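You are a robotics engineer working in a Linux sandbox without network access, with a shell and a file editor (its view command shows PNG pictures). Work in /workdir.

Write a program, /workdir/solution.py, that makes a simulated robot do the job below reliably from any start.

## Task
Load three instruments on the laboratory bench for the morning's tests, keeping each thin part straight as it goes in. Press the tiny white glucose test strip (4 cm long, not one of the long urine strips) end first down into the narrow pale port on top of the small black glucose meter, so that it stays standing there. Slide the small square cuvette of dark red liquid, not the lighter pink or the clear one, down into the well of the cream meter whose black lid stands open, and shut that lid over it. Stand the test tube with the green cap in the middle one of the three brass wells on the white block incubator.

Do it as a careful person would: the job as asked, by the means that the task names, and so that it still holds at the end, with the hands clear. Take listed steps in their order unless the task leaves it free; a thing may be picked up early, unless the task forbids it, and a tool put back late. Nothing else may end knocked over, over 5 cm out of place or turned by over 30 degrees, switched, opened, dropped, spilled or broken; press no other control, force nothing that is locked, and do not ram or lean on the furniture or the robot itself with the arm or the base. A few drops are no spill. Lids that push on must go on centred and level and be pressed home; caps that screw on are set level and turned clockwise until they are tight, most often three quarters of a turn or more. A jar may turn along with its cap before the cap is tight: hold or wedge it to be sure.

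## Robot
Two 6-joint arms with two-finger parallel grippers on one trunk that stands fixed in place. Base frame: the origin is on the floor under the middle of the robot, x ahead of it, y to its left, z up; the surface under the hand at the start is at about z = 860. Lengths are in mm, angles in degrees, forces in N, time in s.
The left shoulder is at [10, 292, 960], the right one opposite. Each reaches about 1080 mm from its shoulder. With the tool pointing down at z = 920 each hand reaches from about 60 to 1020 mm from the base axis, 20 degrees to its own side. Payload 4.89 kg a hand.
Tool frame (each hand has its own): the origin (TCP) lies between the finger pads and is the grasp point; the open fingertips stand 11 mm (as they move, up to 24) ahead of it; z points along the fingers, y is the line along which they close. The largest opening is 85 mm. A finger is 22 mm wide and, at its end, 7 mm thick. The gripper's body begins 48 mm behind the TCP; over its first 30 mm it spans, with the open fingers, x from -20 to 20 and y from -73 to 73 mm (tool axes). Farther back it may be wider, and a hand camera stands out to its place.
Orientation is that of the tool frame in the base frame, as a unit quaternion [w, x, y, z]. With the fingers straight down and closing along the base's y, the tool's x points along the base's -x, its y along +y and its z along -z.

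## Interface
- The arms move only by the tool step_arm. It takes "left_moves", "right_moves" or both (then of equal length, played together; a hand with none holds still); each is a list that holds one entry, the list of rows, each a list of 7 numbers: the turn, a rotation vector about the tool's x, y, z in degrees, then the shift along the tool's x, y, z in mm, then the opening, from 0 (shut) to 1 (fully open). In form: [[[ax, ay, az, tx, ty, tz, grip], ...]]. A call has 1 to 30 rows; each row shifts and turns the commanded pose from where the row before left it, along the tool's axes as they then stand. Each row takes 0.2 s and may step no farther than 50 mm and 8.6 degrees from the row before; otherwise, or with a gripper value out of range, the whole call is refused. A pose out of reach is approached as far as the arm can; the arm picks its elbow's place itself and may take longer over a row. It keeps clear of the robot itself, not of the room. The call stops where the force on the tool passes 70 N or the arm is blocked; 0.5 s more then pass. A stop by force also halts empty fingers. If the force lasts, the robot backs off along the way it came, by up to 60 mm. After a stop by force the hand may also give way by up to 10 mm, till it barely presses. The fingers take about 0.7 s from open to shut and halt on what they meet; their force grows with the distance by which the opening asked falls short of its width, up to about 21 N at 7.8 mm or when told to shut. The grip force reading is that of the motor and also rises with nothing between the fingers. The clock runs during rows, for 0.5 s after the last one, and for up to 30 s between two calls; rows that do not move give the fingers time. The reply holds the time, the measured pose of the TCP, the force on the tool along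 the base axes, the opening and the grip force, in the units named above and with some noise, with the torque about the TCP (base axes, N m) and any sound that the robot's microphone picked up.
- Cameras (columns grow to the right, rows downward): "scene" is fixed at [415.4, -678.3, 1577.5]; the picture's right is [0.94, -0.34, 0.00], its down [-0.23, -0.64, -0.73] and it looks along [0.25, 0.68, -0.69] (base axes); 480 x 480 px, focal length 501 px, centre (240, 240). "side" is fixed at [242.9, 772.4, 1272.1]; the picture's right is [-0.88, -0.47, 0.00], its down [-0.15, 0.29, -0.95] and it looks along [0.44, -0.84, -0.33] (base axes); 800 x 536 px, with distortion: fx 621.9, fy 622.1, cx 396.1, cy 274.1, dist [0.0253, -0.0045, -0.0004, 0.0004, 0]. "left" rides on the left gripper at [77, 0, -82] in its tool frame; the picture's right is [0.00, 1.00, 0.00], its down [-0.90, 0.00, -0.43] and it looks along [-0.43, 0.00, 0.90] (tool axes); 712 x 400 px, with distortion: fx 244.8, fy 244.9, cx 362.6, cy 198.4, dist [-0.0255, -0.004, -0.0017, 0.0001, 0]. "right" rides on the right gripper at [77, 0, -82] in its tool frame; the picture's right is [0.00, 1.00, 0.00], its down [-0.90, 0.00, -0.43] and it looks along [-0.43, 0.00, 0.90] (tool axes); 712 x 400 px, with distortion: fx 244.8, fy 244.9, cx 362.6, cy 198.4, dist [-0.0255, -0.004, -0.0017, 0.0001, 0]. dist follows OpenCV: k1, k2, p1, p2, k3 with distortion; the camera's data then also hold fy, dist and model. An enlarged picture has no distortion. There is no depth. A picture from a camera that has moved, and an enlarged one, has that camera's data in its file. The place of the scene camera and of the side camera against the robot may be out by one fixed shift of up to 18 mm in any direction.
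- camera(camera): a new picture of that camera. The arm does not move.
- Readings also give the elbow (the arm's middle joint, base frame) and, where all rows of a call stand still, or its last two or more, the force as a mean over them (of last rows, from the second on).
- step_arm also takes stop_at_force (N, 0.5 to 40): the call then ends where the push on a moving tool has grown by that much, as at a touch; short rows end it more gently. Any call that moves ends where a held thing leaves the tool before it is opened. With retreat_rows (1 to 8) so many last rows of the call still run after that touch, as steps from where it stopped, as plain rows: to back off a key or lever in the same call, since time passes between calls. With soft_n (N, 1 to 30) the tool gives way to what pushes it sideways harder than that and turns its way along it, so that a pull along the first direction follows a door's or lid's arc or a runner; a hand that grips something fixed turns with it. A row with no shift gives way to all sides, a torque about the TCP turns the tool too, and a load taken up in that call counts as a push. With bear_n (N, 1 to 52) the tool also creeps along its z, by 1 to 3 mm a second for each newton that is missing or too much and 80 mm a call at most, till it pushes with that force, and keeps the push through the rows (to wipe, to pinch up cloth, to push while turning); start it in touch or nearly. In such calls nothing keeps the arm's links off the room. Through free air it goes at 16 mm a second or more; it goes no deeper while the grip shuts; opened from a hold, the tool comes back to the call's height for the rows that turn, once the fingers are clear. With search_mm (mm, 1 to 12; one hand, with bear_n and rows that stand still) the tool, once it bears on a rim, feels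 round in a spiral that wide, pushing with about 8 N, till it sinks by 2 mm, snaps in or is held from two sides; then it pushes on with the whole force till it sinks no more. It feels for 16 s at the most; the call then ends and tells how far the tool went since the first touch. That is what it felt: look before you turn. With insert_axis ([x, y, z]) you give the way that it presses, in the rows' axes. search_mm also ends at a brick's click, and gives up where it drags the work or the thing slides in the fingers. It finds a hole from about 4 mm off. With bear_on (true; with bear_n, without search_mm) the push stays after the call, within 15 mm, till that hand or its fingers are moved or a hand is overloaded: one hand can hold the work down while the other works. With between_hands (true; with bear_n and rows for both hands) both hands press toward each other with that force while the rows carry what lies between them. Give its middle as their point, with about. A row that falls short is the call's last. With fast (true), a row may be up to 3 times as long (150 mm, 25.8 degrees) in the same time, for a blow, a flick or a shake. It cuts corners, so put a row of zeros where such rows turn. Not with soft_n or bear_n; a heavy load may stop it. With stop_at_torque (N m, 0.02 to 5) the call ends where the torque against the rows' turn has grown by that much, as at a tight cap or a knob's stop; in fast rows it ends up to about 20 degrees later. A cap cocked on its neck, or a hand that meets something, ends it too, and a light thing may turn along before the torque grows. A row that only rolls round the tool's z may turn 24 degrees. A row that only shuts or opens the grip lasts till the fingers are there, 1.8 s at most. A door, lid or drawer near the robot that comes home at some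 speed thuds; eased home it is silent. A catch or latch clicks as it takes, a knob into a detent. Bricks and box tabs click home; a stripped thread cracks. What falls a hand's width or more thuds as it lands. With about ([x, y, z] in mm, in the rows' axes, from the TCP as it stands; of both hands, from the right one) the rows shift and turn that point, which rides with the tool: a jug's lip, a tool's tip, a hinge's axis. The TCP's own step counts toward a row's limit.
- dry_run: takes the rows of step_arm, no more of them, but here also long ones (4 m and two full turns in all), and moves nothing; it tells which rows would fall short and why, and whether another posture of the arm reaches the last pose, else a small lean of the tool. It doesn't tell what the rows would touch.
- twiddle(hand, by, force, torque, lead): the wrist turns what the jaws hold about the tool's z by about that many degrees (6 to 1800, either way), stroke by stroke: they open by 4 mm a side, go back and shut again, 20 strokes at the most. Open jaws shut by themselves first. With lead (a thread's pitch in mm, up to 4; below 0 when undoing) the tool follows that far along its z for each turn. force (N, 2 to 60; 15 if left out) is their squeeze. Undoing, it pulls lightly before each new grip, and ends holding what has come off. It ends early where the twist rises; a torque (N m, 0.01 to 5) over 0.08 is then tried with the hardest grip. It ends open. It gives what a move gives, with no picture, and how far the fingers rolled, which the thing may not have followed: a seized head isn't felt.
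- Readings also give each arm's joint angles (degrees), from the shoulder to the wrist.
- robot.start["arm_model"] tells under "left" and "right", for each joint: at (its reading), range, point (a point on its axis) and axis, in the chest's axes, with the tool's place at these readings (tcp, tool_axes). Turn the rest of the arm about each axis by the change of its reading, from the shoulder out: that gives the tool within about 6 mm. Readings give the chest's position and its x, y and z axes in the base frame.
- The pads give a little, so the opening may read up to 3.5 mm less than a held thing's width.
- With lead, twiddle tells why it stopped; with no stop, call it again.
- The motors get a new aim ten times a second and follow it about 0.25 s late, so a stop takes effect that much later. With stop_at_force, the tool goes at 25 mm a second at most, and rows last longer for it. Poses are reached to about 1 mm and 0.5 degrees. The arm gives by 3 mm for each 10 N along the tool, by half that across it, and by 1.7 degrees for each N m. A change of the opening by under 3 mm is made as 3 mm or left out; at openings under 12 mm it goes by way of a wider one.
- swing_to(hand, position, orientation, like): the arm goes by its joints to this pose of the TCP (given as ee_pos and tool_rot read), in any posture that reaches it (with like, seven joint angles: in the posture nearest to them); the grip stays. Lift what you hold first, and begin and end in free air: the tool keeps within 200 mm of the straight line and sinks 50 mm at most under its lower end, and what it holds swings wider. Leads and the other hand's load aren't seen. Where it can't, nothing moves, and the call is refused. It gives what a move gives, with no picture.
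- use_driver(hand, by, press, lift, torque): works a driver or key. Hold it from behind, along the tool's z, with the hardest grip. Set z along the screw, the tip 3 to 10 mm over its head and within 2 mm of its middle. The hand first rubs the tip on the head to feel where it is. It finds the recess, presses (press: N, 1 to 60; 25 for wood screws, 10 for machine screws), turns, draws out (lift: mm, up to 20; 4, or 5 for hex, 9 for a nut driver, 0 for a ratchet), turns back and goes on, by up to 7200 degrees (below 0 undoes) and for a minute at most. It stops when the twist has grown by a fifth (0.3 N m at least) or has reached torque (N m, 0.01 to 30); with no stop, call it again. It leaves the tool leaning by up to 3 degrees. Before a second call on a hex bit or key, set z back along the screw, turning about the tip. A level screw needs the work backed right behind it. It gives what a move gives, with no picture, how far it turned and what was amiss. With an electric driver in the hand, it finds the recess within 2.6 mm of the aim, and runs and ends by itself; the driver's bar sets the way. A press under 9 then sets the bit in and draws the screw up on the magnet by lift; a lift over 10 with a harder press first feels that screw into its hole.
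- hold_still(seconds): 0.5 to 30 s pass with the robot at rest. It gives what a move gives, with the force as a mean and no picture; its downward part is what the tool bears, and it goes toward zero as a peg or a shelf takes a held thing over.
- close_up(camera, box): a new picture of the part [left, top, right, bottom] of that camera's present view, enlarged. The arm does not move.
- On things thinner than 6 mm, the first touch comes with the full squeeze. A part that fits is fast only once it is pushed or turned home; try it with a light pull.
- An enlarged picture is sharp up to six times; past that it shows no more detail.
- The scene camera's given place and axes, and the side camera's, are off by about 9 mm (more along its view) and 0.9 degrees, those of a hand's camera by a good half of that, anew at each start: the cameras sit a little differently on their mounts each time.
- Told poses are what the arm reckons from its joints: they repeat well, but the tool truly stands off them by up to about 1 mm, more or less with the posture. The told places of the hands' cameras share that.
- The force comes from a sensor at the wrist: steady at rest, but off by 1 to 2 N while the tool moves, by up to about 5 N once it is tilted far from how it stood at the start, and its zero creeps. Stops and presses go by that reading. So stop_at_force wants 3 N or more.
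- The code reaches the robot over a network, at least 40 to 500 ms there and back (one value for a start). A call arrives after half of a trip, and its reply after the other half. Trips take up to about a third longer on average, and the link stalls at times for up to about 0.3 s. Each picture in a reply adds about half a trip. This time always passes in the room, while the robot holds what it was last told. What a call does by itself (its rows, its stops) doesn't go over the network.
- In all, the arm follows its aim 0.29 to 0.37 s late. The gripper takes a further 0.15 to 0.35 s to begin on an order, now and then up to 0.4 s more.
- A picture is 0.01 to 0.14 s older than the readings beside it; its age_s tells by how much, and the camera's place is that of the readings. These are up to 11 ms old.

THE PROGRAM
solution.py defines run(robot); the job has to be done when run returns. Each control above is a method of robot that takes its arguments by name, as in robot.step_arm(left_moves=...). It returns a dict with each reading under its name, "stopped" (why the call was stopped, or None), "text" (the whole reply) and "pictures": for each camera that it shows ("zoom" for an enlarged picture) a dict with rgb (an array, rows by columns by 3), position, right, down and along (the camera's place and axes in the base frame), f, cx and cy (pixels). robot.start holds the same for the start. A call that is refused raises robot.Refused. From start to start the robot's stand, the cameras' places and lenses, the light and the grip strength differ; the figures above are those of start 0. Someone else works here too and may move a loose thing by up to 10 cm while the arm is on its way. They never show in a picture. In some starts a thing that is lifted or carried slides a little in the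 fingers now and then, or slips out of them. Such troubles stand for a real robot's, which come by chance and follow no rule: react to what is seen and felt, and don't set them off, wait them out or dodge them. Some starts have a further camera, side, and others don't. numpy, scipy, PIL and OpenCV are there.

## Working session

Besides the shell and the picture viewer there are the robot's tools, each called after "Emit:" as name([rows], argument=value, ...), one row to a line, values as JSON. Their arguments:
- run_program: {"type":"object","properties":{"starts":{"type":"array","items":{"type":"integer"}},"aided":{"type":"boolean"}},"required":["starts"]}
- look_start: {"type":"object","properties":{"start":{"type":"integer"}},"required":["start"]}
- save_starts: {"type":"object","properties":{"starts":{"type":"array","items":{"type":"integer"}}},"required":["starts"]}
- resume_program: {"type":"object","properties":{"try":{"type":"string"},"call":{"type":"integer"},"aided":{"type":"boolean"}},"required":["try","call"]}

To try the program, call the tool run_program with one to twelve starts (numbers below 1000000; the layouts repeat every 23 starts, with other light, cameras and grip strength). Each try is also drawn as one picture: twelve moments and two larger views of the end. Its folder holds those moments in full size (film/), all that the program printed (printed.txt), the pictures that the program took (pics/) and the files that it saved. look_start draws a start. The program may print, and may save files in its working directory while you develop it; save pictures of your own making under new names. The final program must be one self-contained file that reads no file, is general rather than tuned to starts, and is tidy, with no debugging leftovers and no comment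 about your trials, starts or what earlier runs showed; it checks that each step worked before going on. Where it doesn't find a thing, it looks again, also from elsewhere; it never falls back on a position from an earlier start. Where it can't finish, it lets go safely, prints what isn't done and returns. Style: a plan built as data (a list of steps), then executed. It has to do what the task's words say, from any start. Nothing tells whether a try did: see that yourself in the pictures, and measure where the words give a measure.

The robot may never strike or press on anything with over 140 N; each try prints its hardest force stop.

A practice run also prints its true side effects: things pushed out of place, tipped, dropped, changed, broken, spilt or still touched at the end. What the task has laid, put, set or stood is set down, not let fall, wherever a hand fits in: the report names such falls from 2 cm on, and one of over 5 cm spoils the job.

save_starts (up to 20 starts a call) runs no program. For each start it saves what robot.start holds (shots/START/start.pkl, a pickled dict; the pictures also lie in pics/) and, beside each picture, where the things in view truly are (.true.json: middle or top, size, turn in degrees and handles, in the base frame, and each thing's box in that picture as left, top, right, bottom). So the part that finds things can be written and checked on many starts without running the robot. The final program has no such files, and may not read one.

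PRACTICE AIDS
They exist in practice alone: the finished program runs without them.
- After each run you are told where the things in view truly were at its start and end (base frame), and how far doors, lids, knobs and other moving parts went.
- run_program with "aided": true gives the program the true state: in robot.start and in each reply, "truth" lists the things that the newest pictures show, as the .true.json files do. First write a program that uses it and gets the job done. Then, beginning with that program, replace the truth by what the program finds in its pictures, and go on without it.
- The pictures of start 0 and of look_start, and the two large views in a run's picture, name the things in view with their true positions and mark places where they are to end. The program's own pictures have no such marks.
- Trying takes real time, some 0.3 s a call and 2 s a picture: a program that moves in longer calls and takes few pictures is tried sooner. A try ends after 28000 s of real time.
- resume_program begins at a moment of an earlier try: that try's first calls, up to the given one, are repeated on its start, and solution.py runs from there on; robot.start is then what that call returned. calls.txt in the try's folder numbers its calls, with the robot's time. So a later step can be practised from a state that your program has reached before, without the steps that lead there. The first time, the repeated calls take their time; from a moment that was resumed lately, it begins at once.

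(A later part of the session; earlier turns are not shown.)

```bash
cd /workdir; ls; ls src dev; cat build.sh; wc -l src/*.py
```

```text
__pycache__
build.sh
dev
pics
runs
shots
solution.py
src
start0
dev:
aided1.py
aided2.py
base0.py
base1.py
cut.py
drop.py
ed.py
fits.py
fm_l1.npy
fm_l2.npy
fm_l3.npy
fm_l4.npy
fm_l5.npy
fm_l6.npy
fm_r1.npy
fm_r2.npy
fm_r3.npy
fm_r4.npy
fm_r5.npy
fm_r6.npy
footer.py
lib.py
mk.sh
mkd.sh
mont.py
mount_r1.npy
mount_r2.npy
mount_r3.npy
mount_r4.npy
mount_r5.npy
mount_r6.npy
mount_r7.npy
mount_r8.npy
old_src
resume.py
show.py
src_v1
src_v2a
src_v2b
sum.py
t_col.py
t_d2.py
t_dims.py
t_f2.py
t_fing.py
t_lc.py
t_lie.py
t_m0.py
t_port.py
t_q.py
t_rep.py
t_spot.py
tab.py
trace.py
x1.py
x2.py
x_flip.py
x_pinch.py

src:
a_geometry.py
b_vision.py
c_things.py
d_arm.py
e_steps.py
f_plan.py
#!/bin/sh
cd /workdir; cat src/*.py > solution.py
[ "$1" = debug ] && cat dev/footer.py >> solution.py
python3 -m py_compile solution.py && echo built $(wc -l < solution.py)
   96 src/a_geometry.py
  251 src/b_vision.py
  189 src/c_things.py
  133 src/d_arm.py
  361 src/e_steps.py
   71 src/f_plan.py
 1101 total
```

```bash
cd /workdir; for f in src/a_*.py src/b_*.py; do echo "#### $f"; cat $f; done
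```

```text
#### src/a_geometry.py
"""Loads three bench instruments: strip into the glucose meter, cuvette into the
haemoglobin meter (then its lid is shut), green-capped tube into the incubator.

All places come from the hand cameras. A thing is spotted by its colours in a wide
picture and then measured by fitting the outline of its model to close-ups.
Lengths are in mm, angles in degrees, poses are 4 x 4 matrices in the base frame.
"""
from collections import namedtuple
from contextlib import suppress
from dataclasses import dataclass
from itertools import product

import cv2
import numpy as np
from scipy.ndimage import map_coordinates
from scipy.optimize import least_squares
from scipy.spatial.transform import Rotation


# ---------------------------------------------------------------- geometry

def pose(position=(0, 0, 0), turn=(0, 0, 0)):
    """The pose with this position and this rotation vector."""
    matrix = np.eye(4)
    matrix[:3, :3] = Rotation.from_rotvec(turn, degrees=True).as_matrix()
    matrix[:3, 3] = position
    return matrix


def shift(x=0.0, y=0.0, z=0.0):
    return pose((x, y, z))


def turn(x=0.0, y=0.0, z=0.0):
    return pose(turn=(x, y, z))


def inverse(matrix):
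    return np.linalg.inv(matrix)


def apply(matrix, points):
    return np.asarray(points, float) @ matrix[:3, :3].T + matrix[:3, 3]


def rotation_vector(matrix):
    return Rotation.from_matrix(matrix[:3, :3]).as_rotvec(degrees=True)


def distance(first, second):
    return float(np.linalg.norm(first[:3, 3] - second[:3, 3]))


def angle(first, second):
    return float(np.linalg.norm(rotation_vector(inverse(first) @ second)))


def mirrored(matrix):
    """The same pose on the robot's other side."""
    mirror = np.diag([1, -1, 1, 1])
    return mirror @ matrix @ mirror


def facing(matrix):
    """The upright pose, turned half round if its x points toward the robot."""
    return matrix if matrix[0, 0] >= 0 else matrix @ turn(z=180)


def box(xs, ys, zs, radius=0.0):
    """Points whose hull is the box with these ranges and rounded edges."""
    ranges = np.sort(np.array([xs, ys, zs], float)) + [radius, -radius]
    corners = np.array(list(product(*ranges)))
    if not radius:
        return corners
    ball = np.array([v for v in product((-1, -0.5, 0, 0.5, 1), repeat=3) if max(map(abs, v)) == 1])
    ball = radius * ball / np.linalg.norm(ball, axis=1, keepdims=True)
    return (corners[:, None] + ball).reshape(-1, 3)


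def circle(radius, z, y=0.0, count=36):
    around = np.linspace(0, 2 * np.pi, count, endpoint=False)
    return np.array([(radius * np.cos(a), y + radius * np.sin(a), z) for a in around])


def lathe(profile, y=0.0):
    """Points whose hull is the upright round body with these (radius, height) pairs."""
    return np.vstack([circle(radius, z, y) for radius, z in profile])


def grid(xs, ys, zs):
    return np.array(list(product(xs, ys, zs)), float)


def hand(tilt=0.0, yaw=0.0):
    """The tool pointing down, its fingers tipped forward by `tilt` and then turned by `yaw`."""
    return turn(z=yaw) @ turn(y=180 - tilt)
#### src/b_vision.py


# ---------------------------------------------------------------- pictures

def ramp(values, low, high):
    return np.clip((values - low) / (high - low), 0, 1)


# Tones are linear in the colours and serve to find outlines.
TONES = {
    'light': lambda r, g, b: (r + g + b) / 3,
    'dark': lambda r, g, b: -(r + g + b) / 3,
    'red': lambda r, g, b: r - (g + b) / 2,
    'green': lambda r, g, b: g - (r + b) / 2,
    'yellow': lambda r, g, b: (r + g) / 2 - b,
    'purple': lambda r, g, b: 0.3 * r + 0.6 * b - g,
}

# Colours go from 0 to 1 and serve to tell one thing from another.
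COLOURS = {
    'black': lambda r, g, b: ramp(np.max([r, g, b], 0), 0.45, 0.25),
    'pale': lambda r, g, b: ramp(np.min([r, g, b], 0), 0.35, 0.6),
    'purple': lambda r, g, b: (ramp(((r + b) / 2 - g) / (g + 0.1), 0.03, 0.13)
                               * ramp(b - r, -0.02, 0.01) * ramp(r - g, -0.04, -0.01)),
    'deep red': lambda r, g, b: ramp((np.maximum(g, b) + 0.02) / (r + 0.02), 0.52, 0.4),
    'green': lambda r, g, b: ramp((g - np.maximum(r, b)) / (g + 0.05), 0.1, 0.25),
    'brass': lambda r, g, b: ramp((r - b) / (r + 0.05), 0.25, 0.45) * ramp((g - b) / (r + 0.05), 0.08, 0.18),
}


def told_pose(picture):
    """Where the robot reckons the camera was for this picture."""
    axes = np.column_stack([picture[key] for key in ('right', 'down', 'along')])
    return pose(picture['position'], rotation_vector(axes))


class Camera:
    """The lens that took a picture, at a pose."""

    def __init__(self, picture, place):
        self.place = place
        self.focal = np.array([picture['f'], picture.get('fy', picture['f'])])
        self.centre = np.array([picture['cx'], picture['cy']]) - 0.5
        self.distortion = picture.get('dist', np.zeros(5))
        self.size = np.array(np.shape(picture['rgb'])[1::-1])

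    def project(self, points):
        local = apply(inverse(self.place), points)
        x, y = (local[..., i] / np.maximum(local[..., 2], 1) for i in (0, 1))
        k1, k2, p1, p2, k3 = self.distortion
        r2 = np.minimum(x * x + y * y, 3.5)
        radial = 1 + r2 * (k1 + r2 * (k2 + r2 * k3))
        bent = np.stack([x * radial + 2 * p1 * x * y + p2 * (r2 + 2 * x * x),
                         y * radial + 2 * p2 * x * y + p1 * (r2 + 2 * y * y)], -1)
        return bent * self.focal + self.centre

    def scale(self, point):
        """Pixels for each mm at this point."""
        return self.focal[0] / max(apply(inverse(self.place), point)[2], 1)

    def shows(self, pixels, margin=3):
        return np.all((pixels > margin) & (pixels < self.size - 1 - margin), -1)

    def frame(self, points, margin):
        """The box of the picture round these points, with `margin` mm to spare."""
        pixels = self.project(points)
        low, high = pixels.min(0), pixels.max(0)
        half = (high - low) / 2 + margin * self.scale(points.mean(0))
        half = self.size * np.clip(np.max(half / self.size), 1 / 12, 1 / 2)
        middle = np.clip((low + high) / 2, half, self.size - half)
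        return [int(round(value)) for value in (*(middle - half), *(middle + half))]


class View(Camera):
    """A picture with its camera; colours are scaled so that pale greys are about 1."""

    def __init__(self, picture, place):
        super().__init__(picture, place)
        rgb = np.asarray(picture['rgb'], np.float32)
        self.rgb = rgb / self.white(rgb)
        self.maps = {}

    @staticmethod
    def white(rgb):
        pixels = rgb[::4, ::4].reshape(-1, 3)
        high, low = pixels.max(1), pixels.min(1)
        grey = (high > 0.5 * np.percentile(high, 95)) & (high < 250) & (low > 0.75 * high)
        return np.median(pixels[grey], 0) if grey.sum() > 100 else np.float32([180, 180, 180])

    def sample(self, rule, pixels, blur=1.0):
        """What the rule makes of the colours at these pixels."""
        if (rule, blur) not in self.maps:
            self.maps[rule, blur] = rule(*cv2.split(cv2.GaussianBlur(self.rgb, (0, 0), blur)))
        return map_coordinates(self.maps[rule, blur], [pixels[..., 1], pixels[..., 0]], order=1, mode='nearest')


# ---------------------------------------------------------------- spotting by colour

# Points of a thing, in its own frame, that have a colour or (wanted=False) lack it.
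Probe = namedtuple('Probe', 'colour points wanted', defaults=[True])


def agreement(view, probe, points):
    """How well the picture bears a probe out, for each set of its placed points."""
    pixels = view.project(points)
    found = view.sample(COLOURS[probe.colour], pixels, 0.7)
    return np.mean((found if probe.wanted else 1 - found) * view.shows(pixels), -1)


def likeness(view, probes, placed):
    return min(agreement(view, probe, apply(placed, probe.points)) for probe in probes)


def sightings(view, probes, height, headings, count=4):
    """The likeliest upright poses, best first, of a thing whose origin is at this height."""
    span = np.arange(-340, 340, 2.5)
    spots = np.stack(np.meshgrid(span + view.place[0, 3], span + view.place[1, 3], height), -1).reshape(-1, 3)
    spots = spots[agreement(view, probes[0], spots[:, None] + probes[0].points) > 0.15]
    found = []
    for yaw in headings:
        kept, score = spots, np.full(len(spots), 1 - abs(yaw) / 2000)
        for probe in probes:
            score = score * agreement(view, probe, kept[:, None] + apply(turn(z=yaw), probe.points))
            kept, score = kept[score > 0.12], score[score > 0.12]
        found.append(np.column_stack([score, np.full(len(kept), yaw), kept]))
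    found, best = np.vstack(found), []
    while len(found) and len(best) < count:
        top = found[np.argmax(found[:, 0])]
        near = np.linalg.norm(found[:, 2:] - top[2:], axis=1) < 25
        peak = found[near & (found[:, 0] > 0.9 * top[0]) & (abs(found[:, 1] - top[1]) < 90)].mean(0)
        best.append(pose(peak[2:], (0, 0, peak[1])))
        found = found[~near]
    return best


# ---------------------------------------------------------------- fitting outlines

# A convex part shows more of its tone than what lies round it. `clean` picks the
# points of its outline where that holds.
Part = namedtuple('Part', 'points tone clean', defaults=[None])
Outline = namedtuple('Outline', 'view tone points normals')
Fit = namedtuple('Fit', 'pose quality')

FAINTEST_EDGE = 0.008
VIEWS_DISAGREE = 1.2  # by so much the told poses of two pictures may be off against each other


def best_of(fits):
    return max(fits, key=lambda found: found.quality, default=Fit(None, 0.0))


def outline(view, part, placed, spacing=4.0):
    """Evenly spaced model points on the part's outline, with their outward normals in the picture."""
    pixels = view.project(apply(placed, part.points))
    ring = cv2.convexHull(pixels.astype(np.float32), returnPoints=False)[:, 0]
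    ring = np.append(ring, ring[0])
    sides = np.diff(pixels[ring], axis=0)
    lengths = np.linalg.norm(sides, axis=1) + 1e-9
    marks = np.append(0, np.cumsum(lengths))
    stations = np.arange(spacing / 2, marks[-1], max(spacing, marks[-1] / 1000))
    side = np.searchsorted(marks, stations) - 1
    points = np.column_stack([np.interp(stations, marks, part.points[ring, i]) for i in range(3)])
    normals = (sides / lengths[:, None])[side, ::-1] * [1, -1]
    good = view.shows(view.project(apply(placed, points)), 6)
    if part.clean:
        good &= part.clean(*points.T)
    return Outline(view, TONES[part.tone], points[good], normals[good])


def outlines(views, parts, placed):
    lines = [outline(view, part, placed) for view in views for part in parts]
    return [line for line in lines if len(line.points)]


def best_offset(lines, placed, reach):
    """The shift in one picture, up to `reach` mm, that lays the outlines on the strongest edges."""
    view = lines[0].view
    span = reach * view.scale(apply(placed, lines[0].points.mean(0)))
    steps = np.linspace(-span, span, 2 * int(np.clip(span / 1.5, 1, 30)) + 1)
    offsets = np.array(list(product(steps, steps)))
    score = np.zeros(len(offsets))
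    stride = 1 + sum(len(line.points) for line in lines) // 120
    for line in lines:
        pixels = view.project(apply(placed, line.points[::stride]))[:, None] + offsets
        across = 3 * line.normals[::stride, None]
        fall = view.sample(line.tone, pixels - across, 2.0) - view.sample(line.tone, pixels + across, 2.0)
        score += np.clip(fall, -0.25, 0.25).sum(0)
    return offsets[np.argmax(score)]


def find_edges(line, pixels, span):
    """For each pixel the strongest fall of the tone along its normal, and whether there is one."""
    steps = np.arange(-span - 1, span + 1.1, 0.5)
    across = pixels[:, None] + steps[:, None] * line.normals[:, None]
    sideways = (line.normals[:, ::-1] * [1, -1])[:, None]
    profile = np.mean([line.view.sample(line.tone, across + s * sideways) for s in (-1.5, 0, 1.5)], 0)
    fall = (profile[:, :-4] - profile[:, 4:]) / 2
    peak = np.argmax(fall, 1)
    inner = np.clip(peak, 1, fall.shape[1] - 2)
    before, top, after = (fall[np.arange(len(fall)), inner + i] for i in (-1, 0, 1))
    between = np.clip((before - after) / (2 * (before - 2 * top + after) - 1e-9), -1, 1)
    along = steps[inner + 2] + 0.5 * between
    return pixels + along[:, None] * line.normals, (peak == inner) & (top > FAINTEST_EDGE)


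def share_on_edges(view, parts, placed, slack):
    """How much of the parts' outline lies on an edge, if the picture may be off by `slack` mm."""
    span = slack * view.scale(placed[:3, 3])
    offsets = np.array(list(product(np.linspace(-span, span, 11), repeat=2)))
    hits = []
    for line in outlines([view], parts, placed):
        pixels = view.project(apply(placed, line.points))
        edges, found = find_edges(line, pixels, 4 + span)
        gaps = np.sum((edges - pixels) * line.normals, 1)
        hits.append(found & (abs(gaps - offsets @ line.normals.T) < 2.5))
    return float(np.hstack(hits).mean(1).max()) if hits else 0.0


def fit(views, parts, guess, freedom, reach=6.0):
    """The pose near the guess that lays the parts' outlines on the edges in the views.

    `freedom` is how far the guess may be out, along and about its own axes. The
    quality is the share of the outline that lies on an edge, in the worst view.
    """
    freedom = np.array(freedom, float)
    change = np.zeros(6)

    def changed(values):
        return guess @ pose(*(values * freedom).reshape(2, 3))

    def misses(values):
        placed = changed(values)
        return np.concatenate([np.sum((line.view.project(apply(placed, line.points)) - edges) * line.normals, 1)
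                               for line, edges in zip(lines, targets)])

    for number, span in enumerate((8, 7, 6, 5, 4, 4)):
        placed = changed(change)
        lines = outlines(views, parts, placed)
        if len({line.view for line in lines}) < len(views):
            return Fit(guess, 0.0)
        offsets = {view: best_offset([line for line in lines if line.view is view], placed, reach)
                   if reach and number == 0 else 0 for view in views}
        starts = [line.view.project(apply(placed, line.points)) + offsets[line.view] for line in lines]
        targets, found = zip(*[find_edges(line, start, span) for line, start in zip(lines, starts)])
        found = np.concatenate(found)
        weights = found * 1.0
        for _ in range(3):
            change = least_squares(lambda values: np.append(weights * misses(values), 3 * values), change).x
            weights = found / np.hypot(1, misses(change) / (span / 3))
    placed, slack = changed(change), VIEWS_DISAGREE if reach and len(views) > 1 else 0
    return Fit(placed, min(share_on_edges(view, parts, placed, slack) for view in views))
```

```bash
cd /workdir; for f in src/c_*.py src/d_*.py; do echo "#### $f"; cat $f; done
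```

```text
#### src/c_things.py


# ---------------------------------------------------------------- the things

BENCH = 860.0


def finger_parts():
    """The pads of the fully open fingers and their grey backings, in the tool frame."""
    arc = np.linspace(0, np.pi / 2, 7)
    profile = [(side * (6.09 + 4.83 * np.cos(a)), 6.19 + 4.83 * np.sin(a)) for side in (-1, 1) for a in arc]
    profile += [(-10.92, -26), (10.92, -26)]
    pads = [Part(np.array([(x, side * y, z) for x, z in profile for y in (42.49, 44.02)]), 'dark',
                 lambda x, y, z: z > -24) for side in (-1, 1)]
    backings = [Part(grid([10.92], [side * 44.02, side * 49.1], [-26, 0]), 'light',
                     lambda x, y, z: (z > -23) & (z < -3) & (abs(y) > 47)) for side in (-1, 1)]
    return pads + backings


FINGERS = finger_parts()

# Tool poses from which the bench is searched, given for its left half.
OVER_BARE_BENCH = [shift(x, y, 1150) @ hand(-30) for x, y in ((330, 250), (330, 380), (400, 180))]
OVER_FRONT_ROW = [shift(x, y, 1100) @ hand() for x, y in
                  ((540, 400), (540, 130), (650, 280), (650, 520), (650, 20), (440, 450), (440, 100))]
BEFORE_BACK_ROW = [shift(x, y, 1120) @ hand(30) for x, y in ((720, 130), (680, 20), (680, 230), (600, 100))]

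# How an item is held: the tool's pose in its frame, the opening before the grip and in it,
# what shows of the item in the fingers, and how far it may have moved there.
Grip = namedtuple('Grip', 'tool opening width parts freedom', defaults=[None, None])


@dataclass(eq=False)
class Thing:
    """What the robot looks for. Its frame is upright, with the origin in the middle of a
    standing item's foot or of a holder's floor, so a seated item has its holder's pose."""

    name: str
    heights: tuple                       # of the origin over the bench: the usual one, then others it may land at
    core: list                           # probes of its own colours
    surroundings: list                   # probes that tell it from its like
    parts: list
    looks: list                          # tool poses in its frame from which it is measured
    stations: list = ()
    headings: tuple = range(-40, 41, 10)
    misjudged: tuple = (0, -18, 18, -36, 36)  # by how much a sighting's heading may be off
    depth: float = 0                     # of the hole in which the origin lies
    grip: Grip = None
    symmetry: tuple = (0, 90, 180, 270)  # turns about z after which it is the same
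    fallen: tuple = ()                   # the same item, lying
    item_pose: np.ndarray = None         # of a lying thing: the item's own frame in this one
    pinches: tuple = ()                  # of a lying thing: where along x it is pinched, its foot first


def lying(name, core, surroundings, parts, item_pose, pinches, width):
    """A fallen item, in a frame under its coloured part with x toward its top."""
    return Thing(name, (0, 20, 35, 60), core, surroundings, parts,
                 looks=[shift(0, y, 150) @ hand() for y in (35, -35)], headings=range(-180, 180, 8), misjudged=(0, 180),
                 grip=Grip(shift(z=24) @ hand(), width[1] + 13, width), item_pose=item_pose, pinches=pinches)


def lying_strip(roll, width):
    """The strip flat on a face, or rolled onto an edge."""
    half_height = 3.45 if roll else 0.9
    item_pose = shift(-23, 0, half_height) @ turn(y=90) @ turn(z=roll)
    return lying(
        'the fallen strip',
        core=[Probe('purple', grid([0], [0], [half_height])), Probe('brass', grid([-18.5], [0], [half_height]))],
        surroundings=[Probe('purple', circle(11, half_height, count=10), False)],
        parts=[Part(apply(item_pose, box((-0.9, 0.9), (-3.45, 3.45), (18, 28))), 'purple'),
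               Part(apply(item_pose, box((-0.9, 0.9), (-3, 3), (1, 8))), 'yellow')],
        item_pose=item_pose, pinches=(-17, 0, 20, -26), width=width)


STRIP_GRIP = Grip(
    tool=shift(z=44) @ hand(yaw=-90), opening=30, width=(0.7, 3.5),
    parts=[Part(box((-0.8, 0.8), (-3.5, 3.5), (0, 16)), 'light', lambda x, y, z: (z < 9) & (y > 3.4))],
    freedom=(0.3, 0.05, 4, 0.01, 0.01, 0.01))

STRIP = Thing(
    'the glucose strip', heights=(4, 18, 60), depth=14, grip=STRIP_GRIP, symmetry=(0, 180),
    core=[Probe('purple', grid([0], [2.5], [22.5]))],
    surroundings=[Probe('purple', circle(10, 20, count=10), False), Probe('pale', grid([-8, 8], [-10, 10], [14]))],
    parts=[Part(box((-1, 1), (-3.45, 3.45), (18.5, 27)), 'purple', lambda x, y, z: z < 26.5)],
    stations=[mirrored(station) for station in OVER_FRONT_ROW],
    looks=[shift(-100, -77, 75) @ STRIP_GRIP.tool, shift(z=30) @ STRIP_GRIP.tool],
    fallen=(lying_strip(0, (3.5, 8)), lying_strip(90, (0.7, 3.5))))

PORT = Thing(
    "the glucose meter's port", heights=(60,), depth=14,
    core=[Probe('pale', grid([-8, 8], [-8, 8], [14]))],
    surroundings=[Probe('black', grid([-18, -8, 2], [-32, -26], [0])),
                  Probe('black', grid([-18, -8, 2], [26, 32], [0])),
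                  Probe('black', grid([-17], [-18, 0, 18], [0]))],
    parts=[Part(box((-12, 12), (-14.1, 14.1), (-2, 14), 1), 'light', lambda x, y, z: z > 3),
           Part(grid([-1.22, 1.22], [-3.96, 3.96], [13.7]), 'dark')],
    stations=STRIP.stations,
    looks=[shift(-20, -77, 45) @ STRIP_GRIP.tool, shift(-20, 0, 36) @ STRIP_GRIP.tool])

CUVETTE_BODY = box((-6.18, 6.18), (-6.18, 6.18), (0.5, 39.3))
CUVETTE_NECK = Part(grid([-6.18], [-6.18, 6.18], [30, 39.3]), 'red', lambda x, y, z: z > 39.2)

CUVETTE_GRIP = Grip(
    tool=shift(z=39) @ hand(30) @ shift(z=-12), opening=32, width=(10, 15),
    parts=[Part(CUVETTE_BODY, 'red', lambda x, y, z: z < 30), CUVETTE_NECK],
    freedom=(0.3, 0.3, 4, 0.3, 0.5, 0.01))

LYING_CUVETTE = lying(
    'the fallen cuvette',
    core=[Probe('deep red', grid([0], [0], [9])), Probe('deep red', grid([-14, -7, 7, 12], [0], [9]))],
    surroundings=[Probe('deep red', grid([-14, 0, 14], [-15, 15], [6.5]), False),
                  Probe('deep red', grid([-28, 28], [0], [6.5]), False), Probe('pale', grid([23], [0], [10]))],
    parts=[Part(grid([-19.5, 19.3], [-6.1, 6.1], [12.7]), 'red'),
           Part(grid([19.5, 25.7], [-6.3, 6.3], [12.8]), 'light', lambda x, y, z: x > 21)],
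    item_pose=shift(-20, 0, 6.5) @ turn(y=90), pinches=(-13, 6, 26, -22), width=(10, 15))

CUVETTE = Thing(
    'the dark red cuvette', heights=(5, 20), depth=15, grip=CUVETTE_GRIP,
    core=[Probe('deep red', grid([-6], [0], [27, 33]))],
    surroundings=[Probe('pale', grid([-3, 3], [-3, 3], [46])),
                  Probe('deep red', grid([-6], [-14, 14], [24, 34]), False),
                  Probe('deep red', grid([10], [-8, 0, 8], [50]), False)],
    parts=[Part(CUVETTE_BODY, 'red', lambda x, y, z: (z > 23) & (z < 38.5)), CUVETTE_NECK],
    stations=STRIP.stations[1:] + STRIP.stations[:1],
    looks=[shift(-5, 0, 85) @ CUVETTE_GRIP.tool, shift(z=35) @ CUVETTE_GRIP.tool],
    fallen=(LYING_CUVETTE,))

WELL = Thing(
    "the cream meter's well", heights=(72,), depth=20,
    core=[Probe('black', grid([-20], [-22, 0, 22], [20]))],
    surroundings=[Probe('pale', grid([-40, -60], [-25, 0, 25], [-3])),
                  Probe('pale', grid([-25, -10], [-52], [-3])),
                  Probe('pale', grid([-25, -10], [52], [-3])),
                  Probe('black', grid([-29], [-24, 24], [4, 14])),
                  Probe('black', grid([0, 20], [-23, 23], [20]))],
    parts=[Part(box((-28.9, 28.9), (-29.8, 29.8), (-3.5, 19.5), 1), 'dark', lambda x, y, z: x < -5)],
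    stations=[mirrored(station) for station in BEFORE_BACK_ROW],
    looks=[shift(-60, -22, 60) @ CUVETTE_GRIP.tool, shift(-10, 22, 60) @ CUVETTE_GRIP.tool,
           shift(z=40) @ CUVETTE_GRIP.tool])

TUBE_CAP = lathe([(7.7, 83), (7.7, 99.7), (6.7, 100.7)])
TUBE_FOOT = lathe([(1, 1.5), (2.8, 2.2), (4.2, 3.4), (5.1, 5), (5.4, 6.8), (5.4, 14)])
TUBE_LAID = shift(-92, 0, 7.5) @ turn(y=90)

TUBE_GRIP = Grip(
    tool=shift(z=88) @ hand(40) @ shift(z=-10), opening=32, width=(11, 18),
    parts=[Part(TUBE_FOOT, 'purple', lambda x, y, z: z < 10),
           Part(TUBE_CAP, 'green', lambda x, y, z: (z < 83.2) & (abs(y) < 6))],
    freedom=(0.3, 0.3, 4, 1, 1, 0.01))

LYING_TUBE = lying(
    'the fallen tube',
    core=[Probe('green', grid([-3, 3], [-3, 3], [10])), Probe('purple', grid([-84, -78], [0], [7.5]))],
    surroundings=[Probe('green', circle(20, 7.5, count=10), False)],
    parts=[Part(apply(TUBE_LAID, TUBE_CAP), 'green', lambda x, y, z: x > -8.5),
           Part(apply(TUBE_LAID, TUBE_FOOT), 'purple', lambda x, y, z: x < -79)],
    item_pose=TUBE_LAID, pinches=(-50, -20, -78, 0), width=(11, 18))

TUBE = Thing(
    'the green-capped tube', heights=(5, 40), headings=(0,), misjudged=(0,), depth=35, grip=TUBE_GRIP,
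    core=[Probe('green', grid([-3], [-3, 3], [90, 96]))],
    surroundings=[Probe('green', circle(4.5, 100, count=6)),
                  Probe('green', circle(14, 100, count=12)[[9, 10, 11, 0, 1, 2, 3]], False),
                  Probe('green', grid([-6], [0], [60, 70]), False)],
    parts=[Part(TUBE_CAP, 'green')],
    stations=OVER_FRONT_ROW,
    looks=[shift(0, -45, 75) @ TUBE_GRIP.tool, shift(0, 45, 75) @ TUBE_GRIP.tool, shift(z=35) @ TUBE_GRIP.tool],
    fallen=(LYING_TUBE,))

BRASS_WELL = Thing(
    'the middle brass well', heights=(88,), depth=37,
    core=[Probe('brass', grid([-16], [y - 6, y + 6], [12, 25])) for y in (0, -44, 44)],
    surroundings=[Probe('brass', grid([12], [-44, 0, 44], [37])),
                  Probe('brass', grid([0], [-22, 22], [30]), False),
                  Probe('brass', grid([0], [-70, 70], [20, 30]), False),
                  Probe('brass', grid([34], [-44, 0, 44], [37]), False)],
    parts=[Part(lathe([(16.5, 0), (16.5, 35.5), (15.6, 37)], y), 'yellow', lambda x, y, z: z > 12)
           for y in (-44, 0, 44)],
    stations=BEFORE_BACK_ROW,
    looks=[shift(-50, -50, 75) @ TUBE_GRIP.tool, shift(z=62) @ TUBE_GRIP.tool])

# The lid, in a frame that turns with it about the hinge; shut, it has the well's axes.
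HINGE = shift(x=43)
LID = [Part(box((-82.5, -2), (-39.9, 39.9), (-0.3, 54), 1), 'dark', lambda x, y, z: x < -25)]
LID_SHUT, LID_STOP = 2.5, 95
LID_TAB = np.array([-103, 0, 46.5])
LID_TAB_WIDTH, LID_TAB_OPENING = (40, 48), 64
LID_HAND = hand(48) @ shift(-4, 0, -19)  # from the tab, about which the lid turns between the pads
LID_LOOK = shift(-85, 0, 128) @ hand(48)
#### src/d_arm.py


# ---------------------------------------------------------------- the arms

FULL_OPENING = 85.0
MOST_ROWS = 30
LANE_X = 650.0          # up to here the wrist is clear of the shelf, however the tool is held
UPRIGHT_TOOL_X = 750.0  # up to here it is so with the tool upright and low over the bench
CLEAR_HEIGHT = 140      # over the bench: all that stands in the lane is lower

# Poses for the left hand; the right one mirrors them.
PARKED = shift(300, 560, 1150) @ hand()
OFFERED = shift(450, 0, 1090) @ turn(x=-45) @ turn(z=-90)  # a lying thing's frame, held out to the other hand
BARE_SPOT = shift(420, -60, BENCH)

# What an arm holds, as which thing it took it, and that thing's pose in the tool frame.
Load = namedtuple('Load', 'item taken in_hand')


class Setback(Exception):
    """A step did not work out; its job may be begun again."""


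class Missing(Setback):
    """A thing was looked for from all stations and not found."""


class Arm:
    """One arm with its gripper and its camera."""

    def __init__(self, robot, side):
        self.robot, self.side = robot, side
        self.read(robot.start)
        self.aim = self.pose
        self.jaws = 1.0
        self.load = None
        self.partner = None
        self.places = {}
        self.lens = robot.start['pictures'][side]
        self.told_mount = self.mount = inverse(self.pose) @ told_pose(self.lens)

    def read(self, reply):
        w, x, y, z = reply[f'{self.side}_tool_rot']
        self.pose = pose(reply[f'{self.side}_ee_pos'], Rotation.from_quat([x, y, z, w]).as_rotvec(degrees=True))
        self.opening = reply[f'{self.side}_opening']

    def own_side(self, left_pose):
        """This arm's counterpart of a pose of the left hand."""
        return left_pose if self.side == 'left' else mirrored(left_pose)

    def play(self, rows, **options):
        """Plays rows; tells why they were stopped, or None. A lost load is a setback."""
        rows = [[*map(float, row), self.jaws] for row in rows]
        reply = self.robot.step_arm(**{f'{self.side}_moves': [rows]}, **options)
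        self.read(reply)
        stopped = reply['stopped']
        if stopped:
            on_line = 'lies on' in stopped
            self.aim = pose(self.pose[:3, 3], rotation_vector(self.aim if on_line else self.pose))
        if self.load and ('left the tool' in (stopped or '') or self.opening < self.load.taken.grip.width[0]):
            name, self.load = self.load.item.name, None
            raise Setback(f'{name} slipped out of the fingers')
        return stopped

    def move(self, goal, step=45.0, rest=1, guided=False, **options):
        """Goes straight to the goal; tells whether it got there without being stopped.

        Rows start from the robot's own aim, which is not told. The poses reached show
        where it is, unless the hand is guided by what it holds.
        """
        count = int(np.ceil(max(distance(self.aim, goal) / step, angle(self.aim, goal) / 8, 1)))
        travel, spin = (goal[:3, 3] - self.aim[:3, 3]) / count, rotation_vector(inverse(self.aim) @ goal) / count
        rows = []
        for _ in range(count):
            rows.append([*spin, *(self.aim[:3, :3].T @ travel)])
            self.aim = shift(*travel) @ self.aim @ turn(*spin)
            if len(rows) == MOST_ROWS - rest:
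                if self.play(rows, **options):
                    return False
                rows = []
        if self.play(rows + [np.zeros(6)] * max(rest, not rows), **options):
            return False
        if distance(self.pose, goal) > 8:
            self.aim = self.pose
            return False
        if not guided:
            error = inverse(self.aim) @ self.pose
            self.aim = self.aim @ pose(0.5 * error[:3, 3], 0.3 * rotation_vector(error))
        return True

    def go(self, goal, **options):
        """Goes straight to the goal, which nothing should hinder."""
        if not self.move(goal, **options):
            raise Setback(f'the {self.side} arm was held up on its way')

    def travel(self, goal):
        """Goes to the goal over what stands between: a short way directly, else along the lane."""
        start = self.aim
        top = max(start[2, 3], goal[2, 3])
        if distance(start, goal) < 160 and angle(start, goal) < 35:
            corners = [shift(z=top - end[2, 3]) @ end for end in (start, goal)]
        else:
            hang = max(np.linalg.norm(self.load.in_hand[:3, 3]) if self.load else 0, 40)
            lane = BENCH + CLEAR_HEIGHT + hang
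            corners = [shift(min(LANE_X - end[0, 3], 0), 0, max(lane - end[2, 3], 0)) @ end for end in (start, goal)]
        for corner in corners:
            if all(distance(corner, end) > 12 for end in (self.aim, goal)):
                self.go(corner, rest=0)
        self.go(goal, rest=2)

    def set_jaws(self, opening):
        self.jaws = float(min(opening / FULL_OPENING, 1))
        self.play([np.zeros(6)] * 2)

    def view(self, picture):
        """The view of a picture just taken, which also tells the tool's pose at rest."""
        self.pose = told_pose(picture) @ inverse(self.told_mount)
        return View(picture, self.pose @ self.mount)

    def picture(self):
        return self.view(self.robot.camera(camera=self.side)['pictures'][self.side])

    def close_up(self, parts, placed, margin=8.0):
        """An enlarged picture of where these parts or probes would be at this pose."""
        points = apply(placed, np.vstack([part.points for part in parts]))
        frame = Camera(self.lens, self.pose @ self.mount).frame(points, margin)
        return self.view(self.robot.close_up(camera=self.side, box=frame)['pictures']['zoom'])

    def hand_close_up(self, parts, placed, margin=8.0):
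        """The same for what rides with the hand, with poses in the tool frame."""
        view = self.close_up(parts, self.pose @ placed, margin)
        view.place = self.mount
        return view
```

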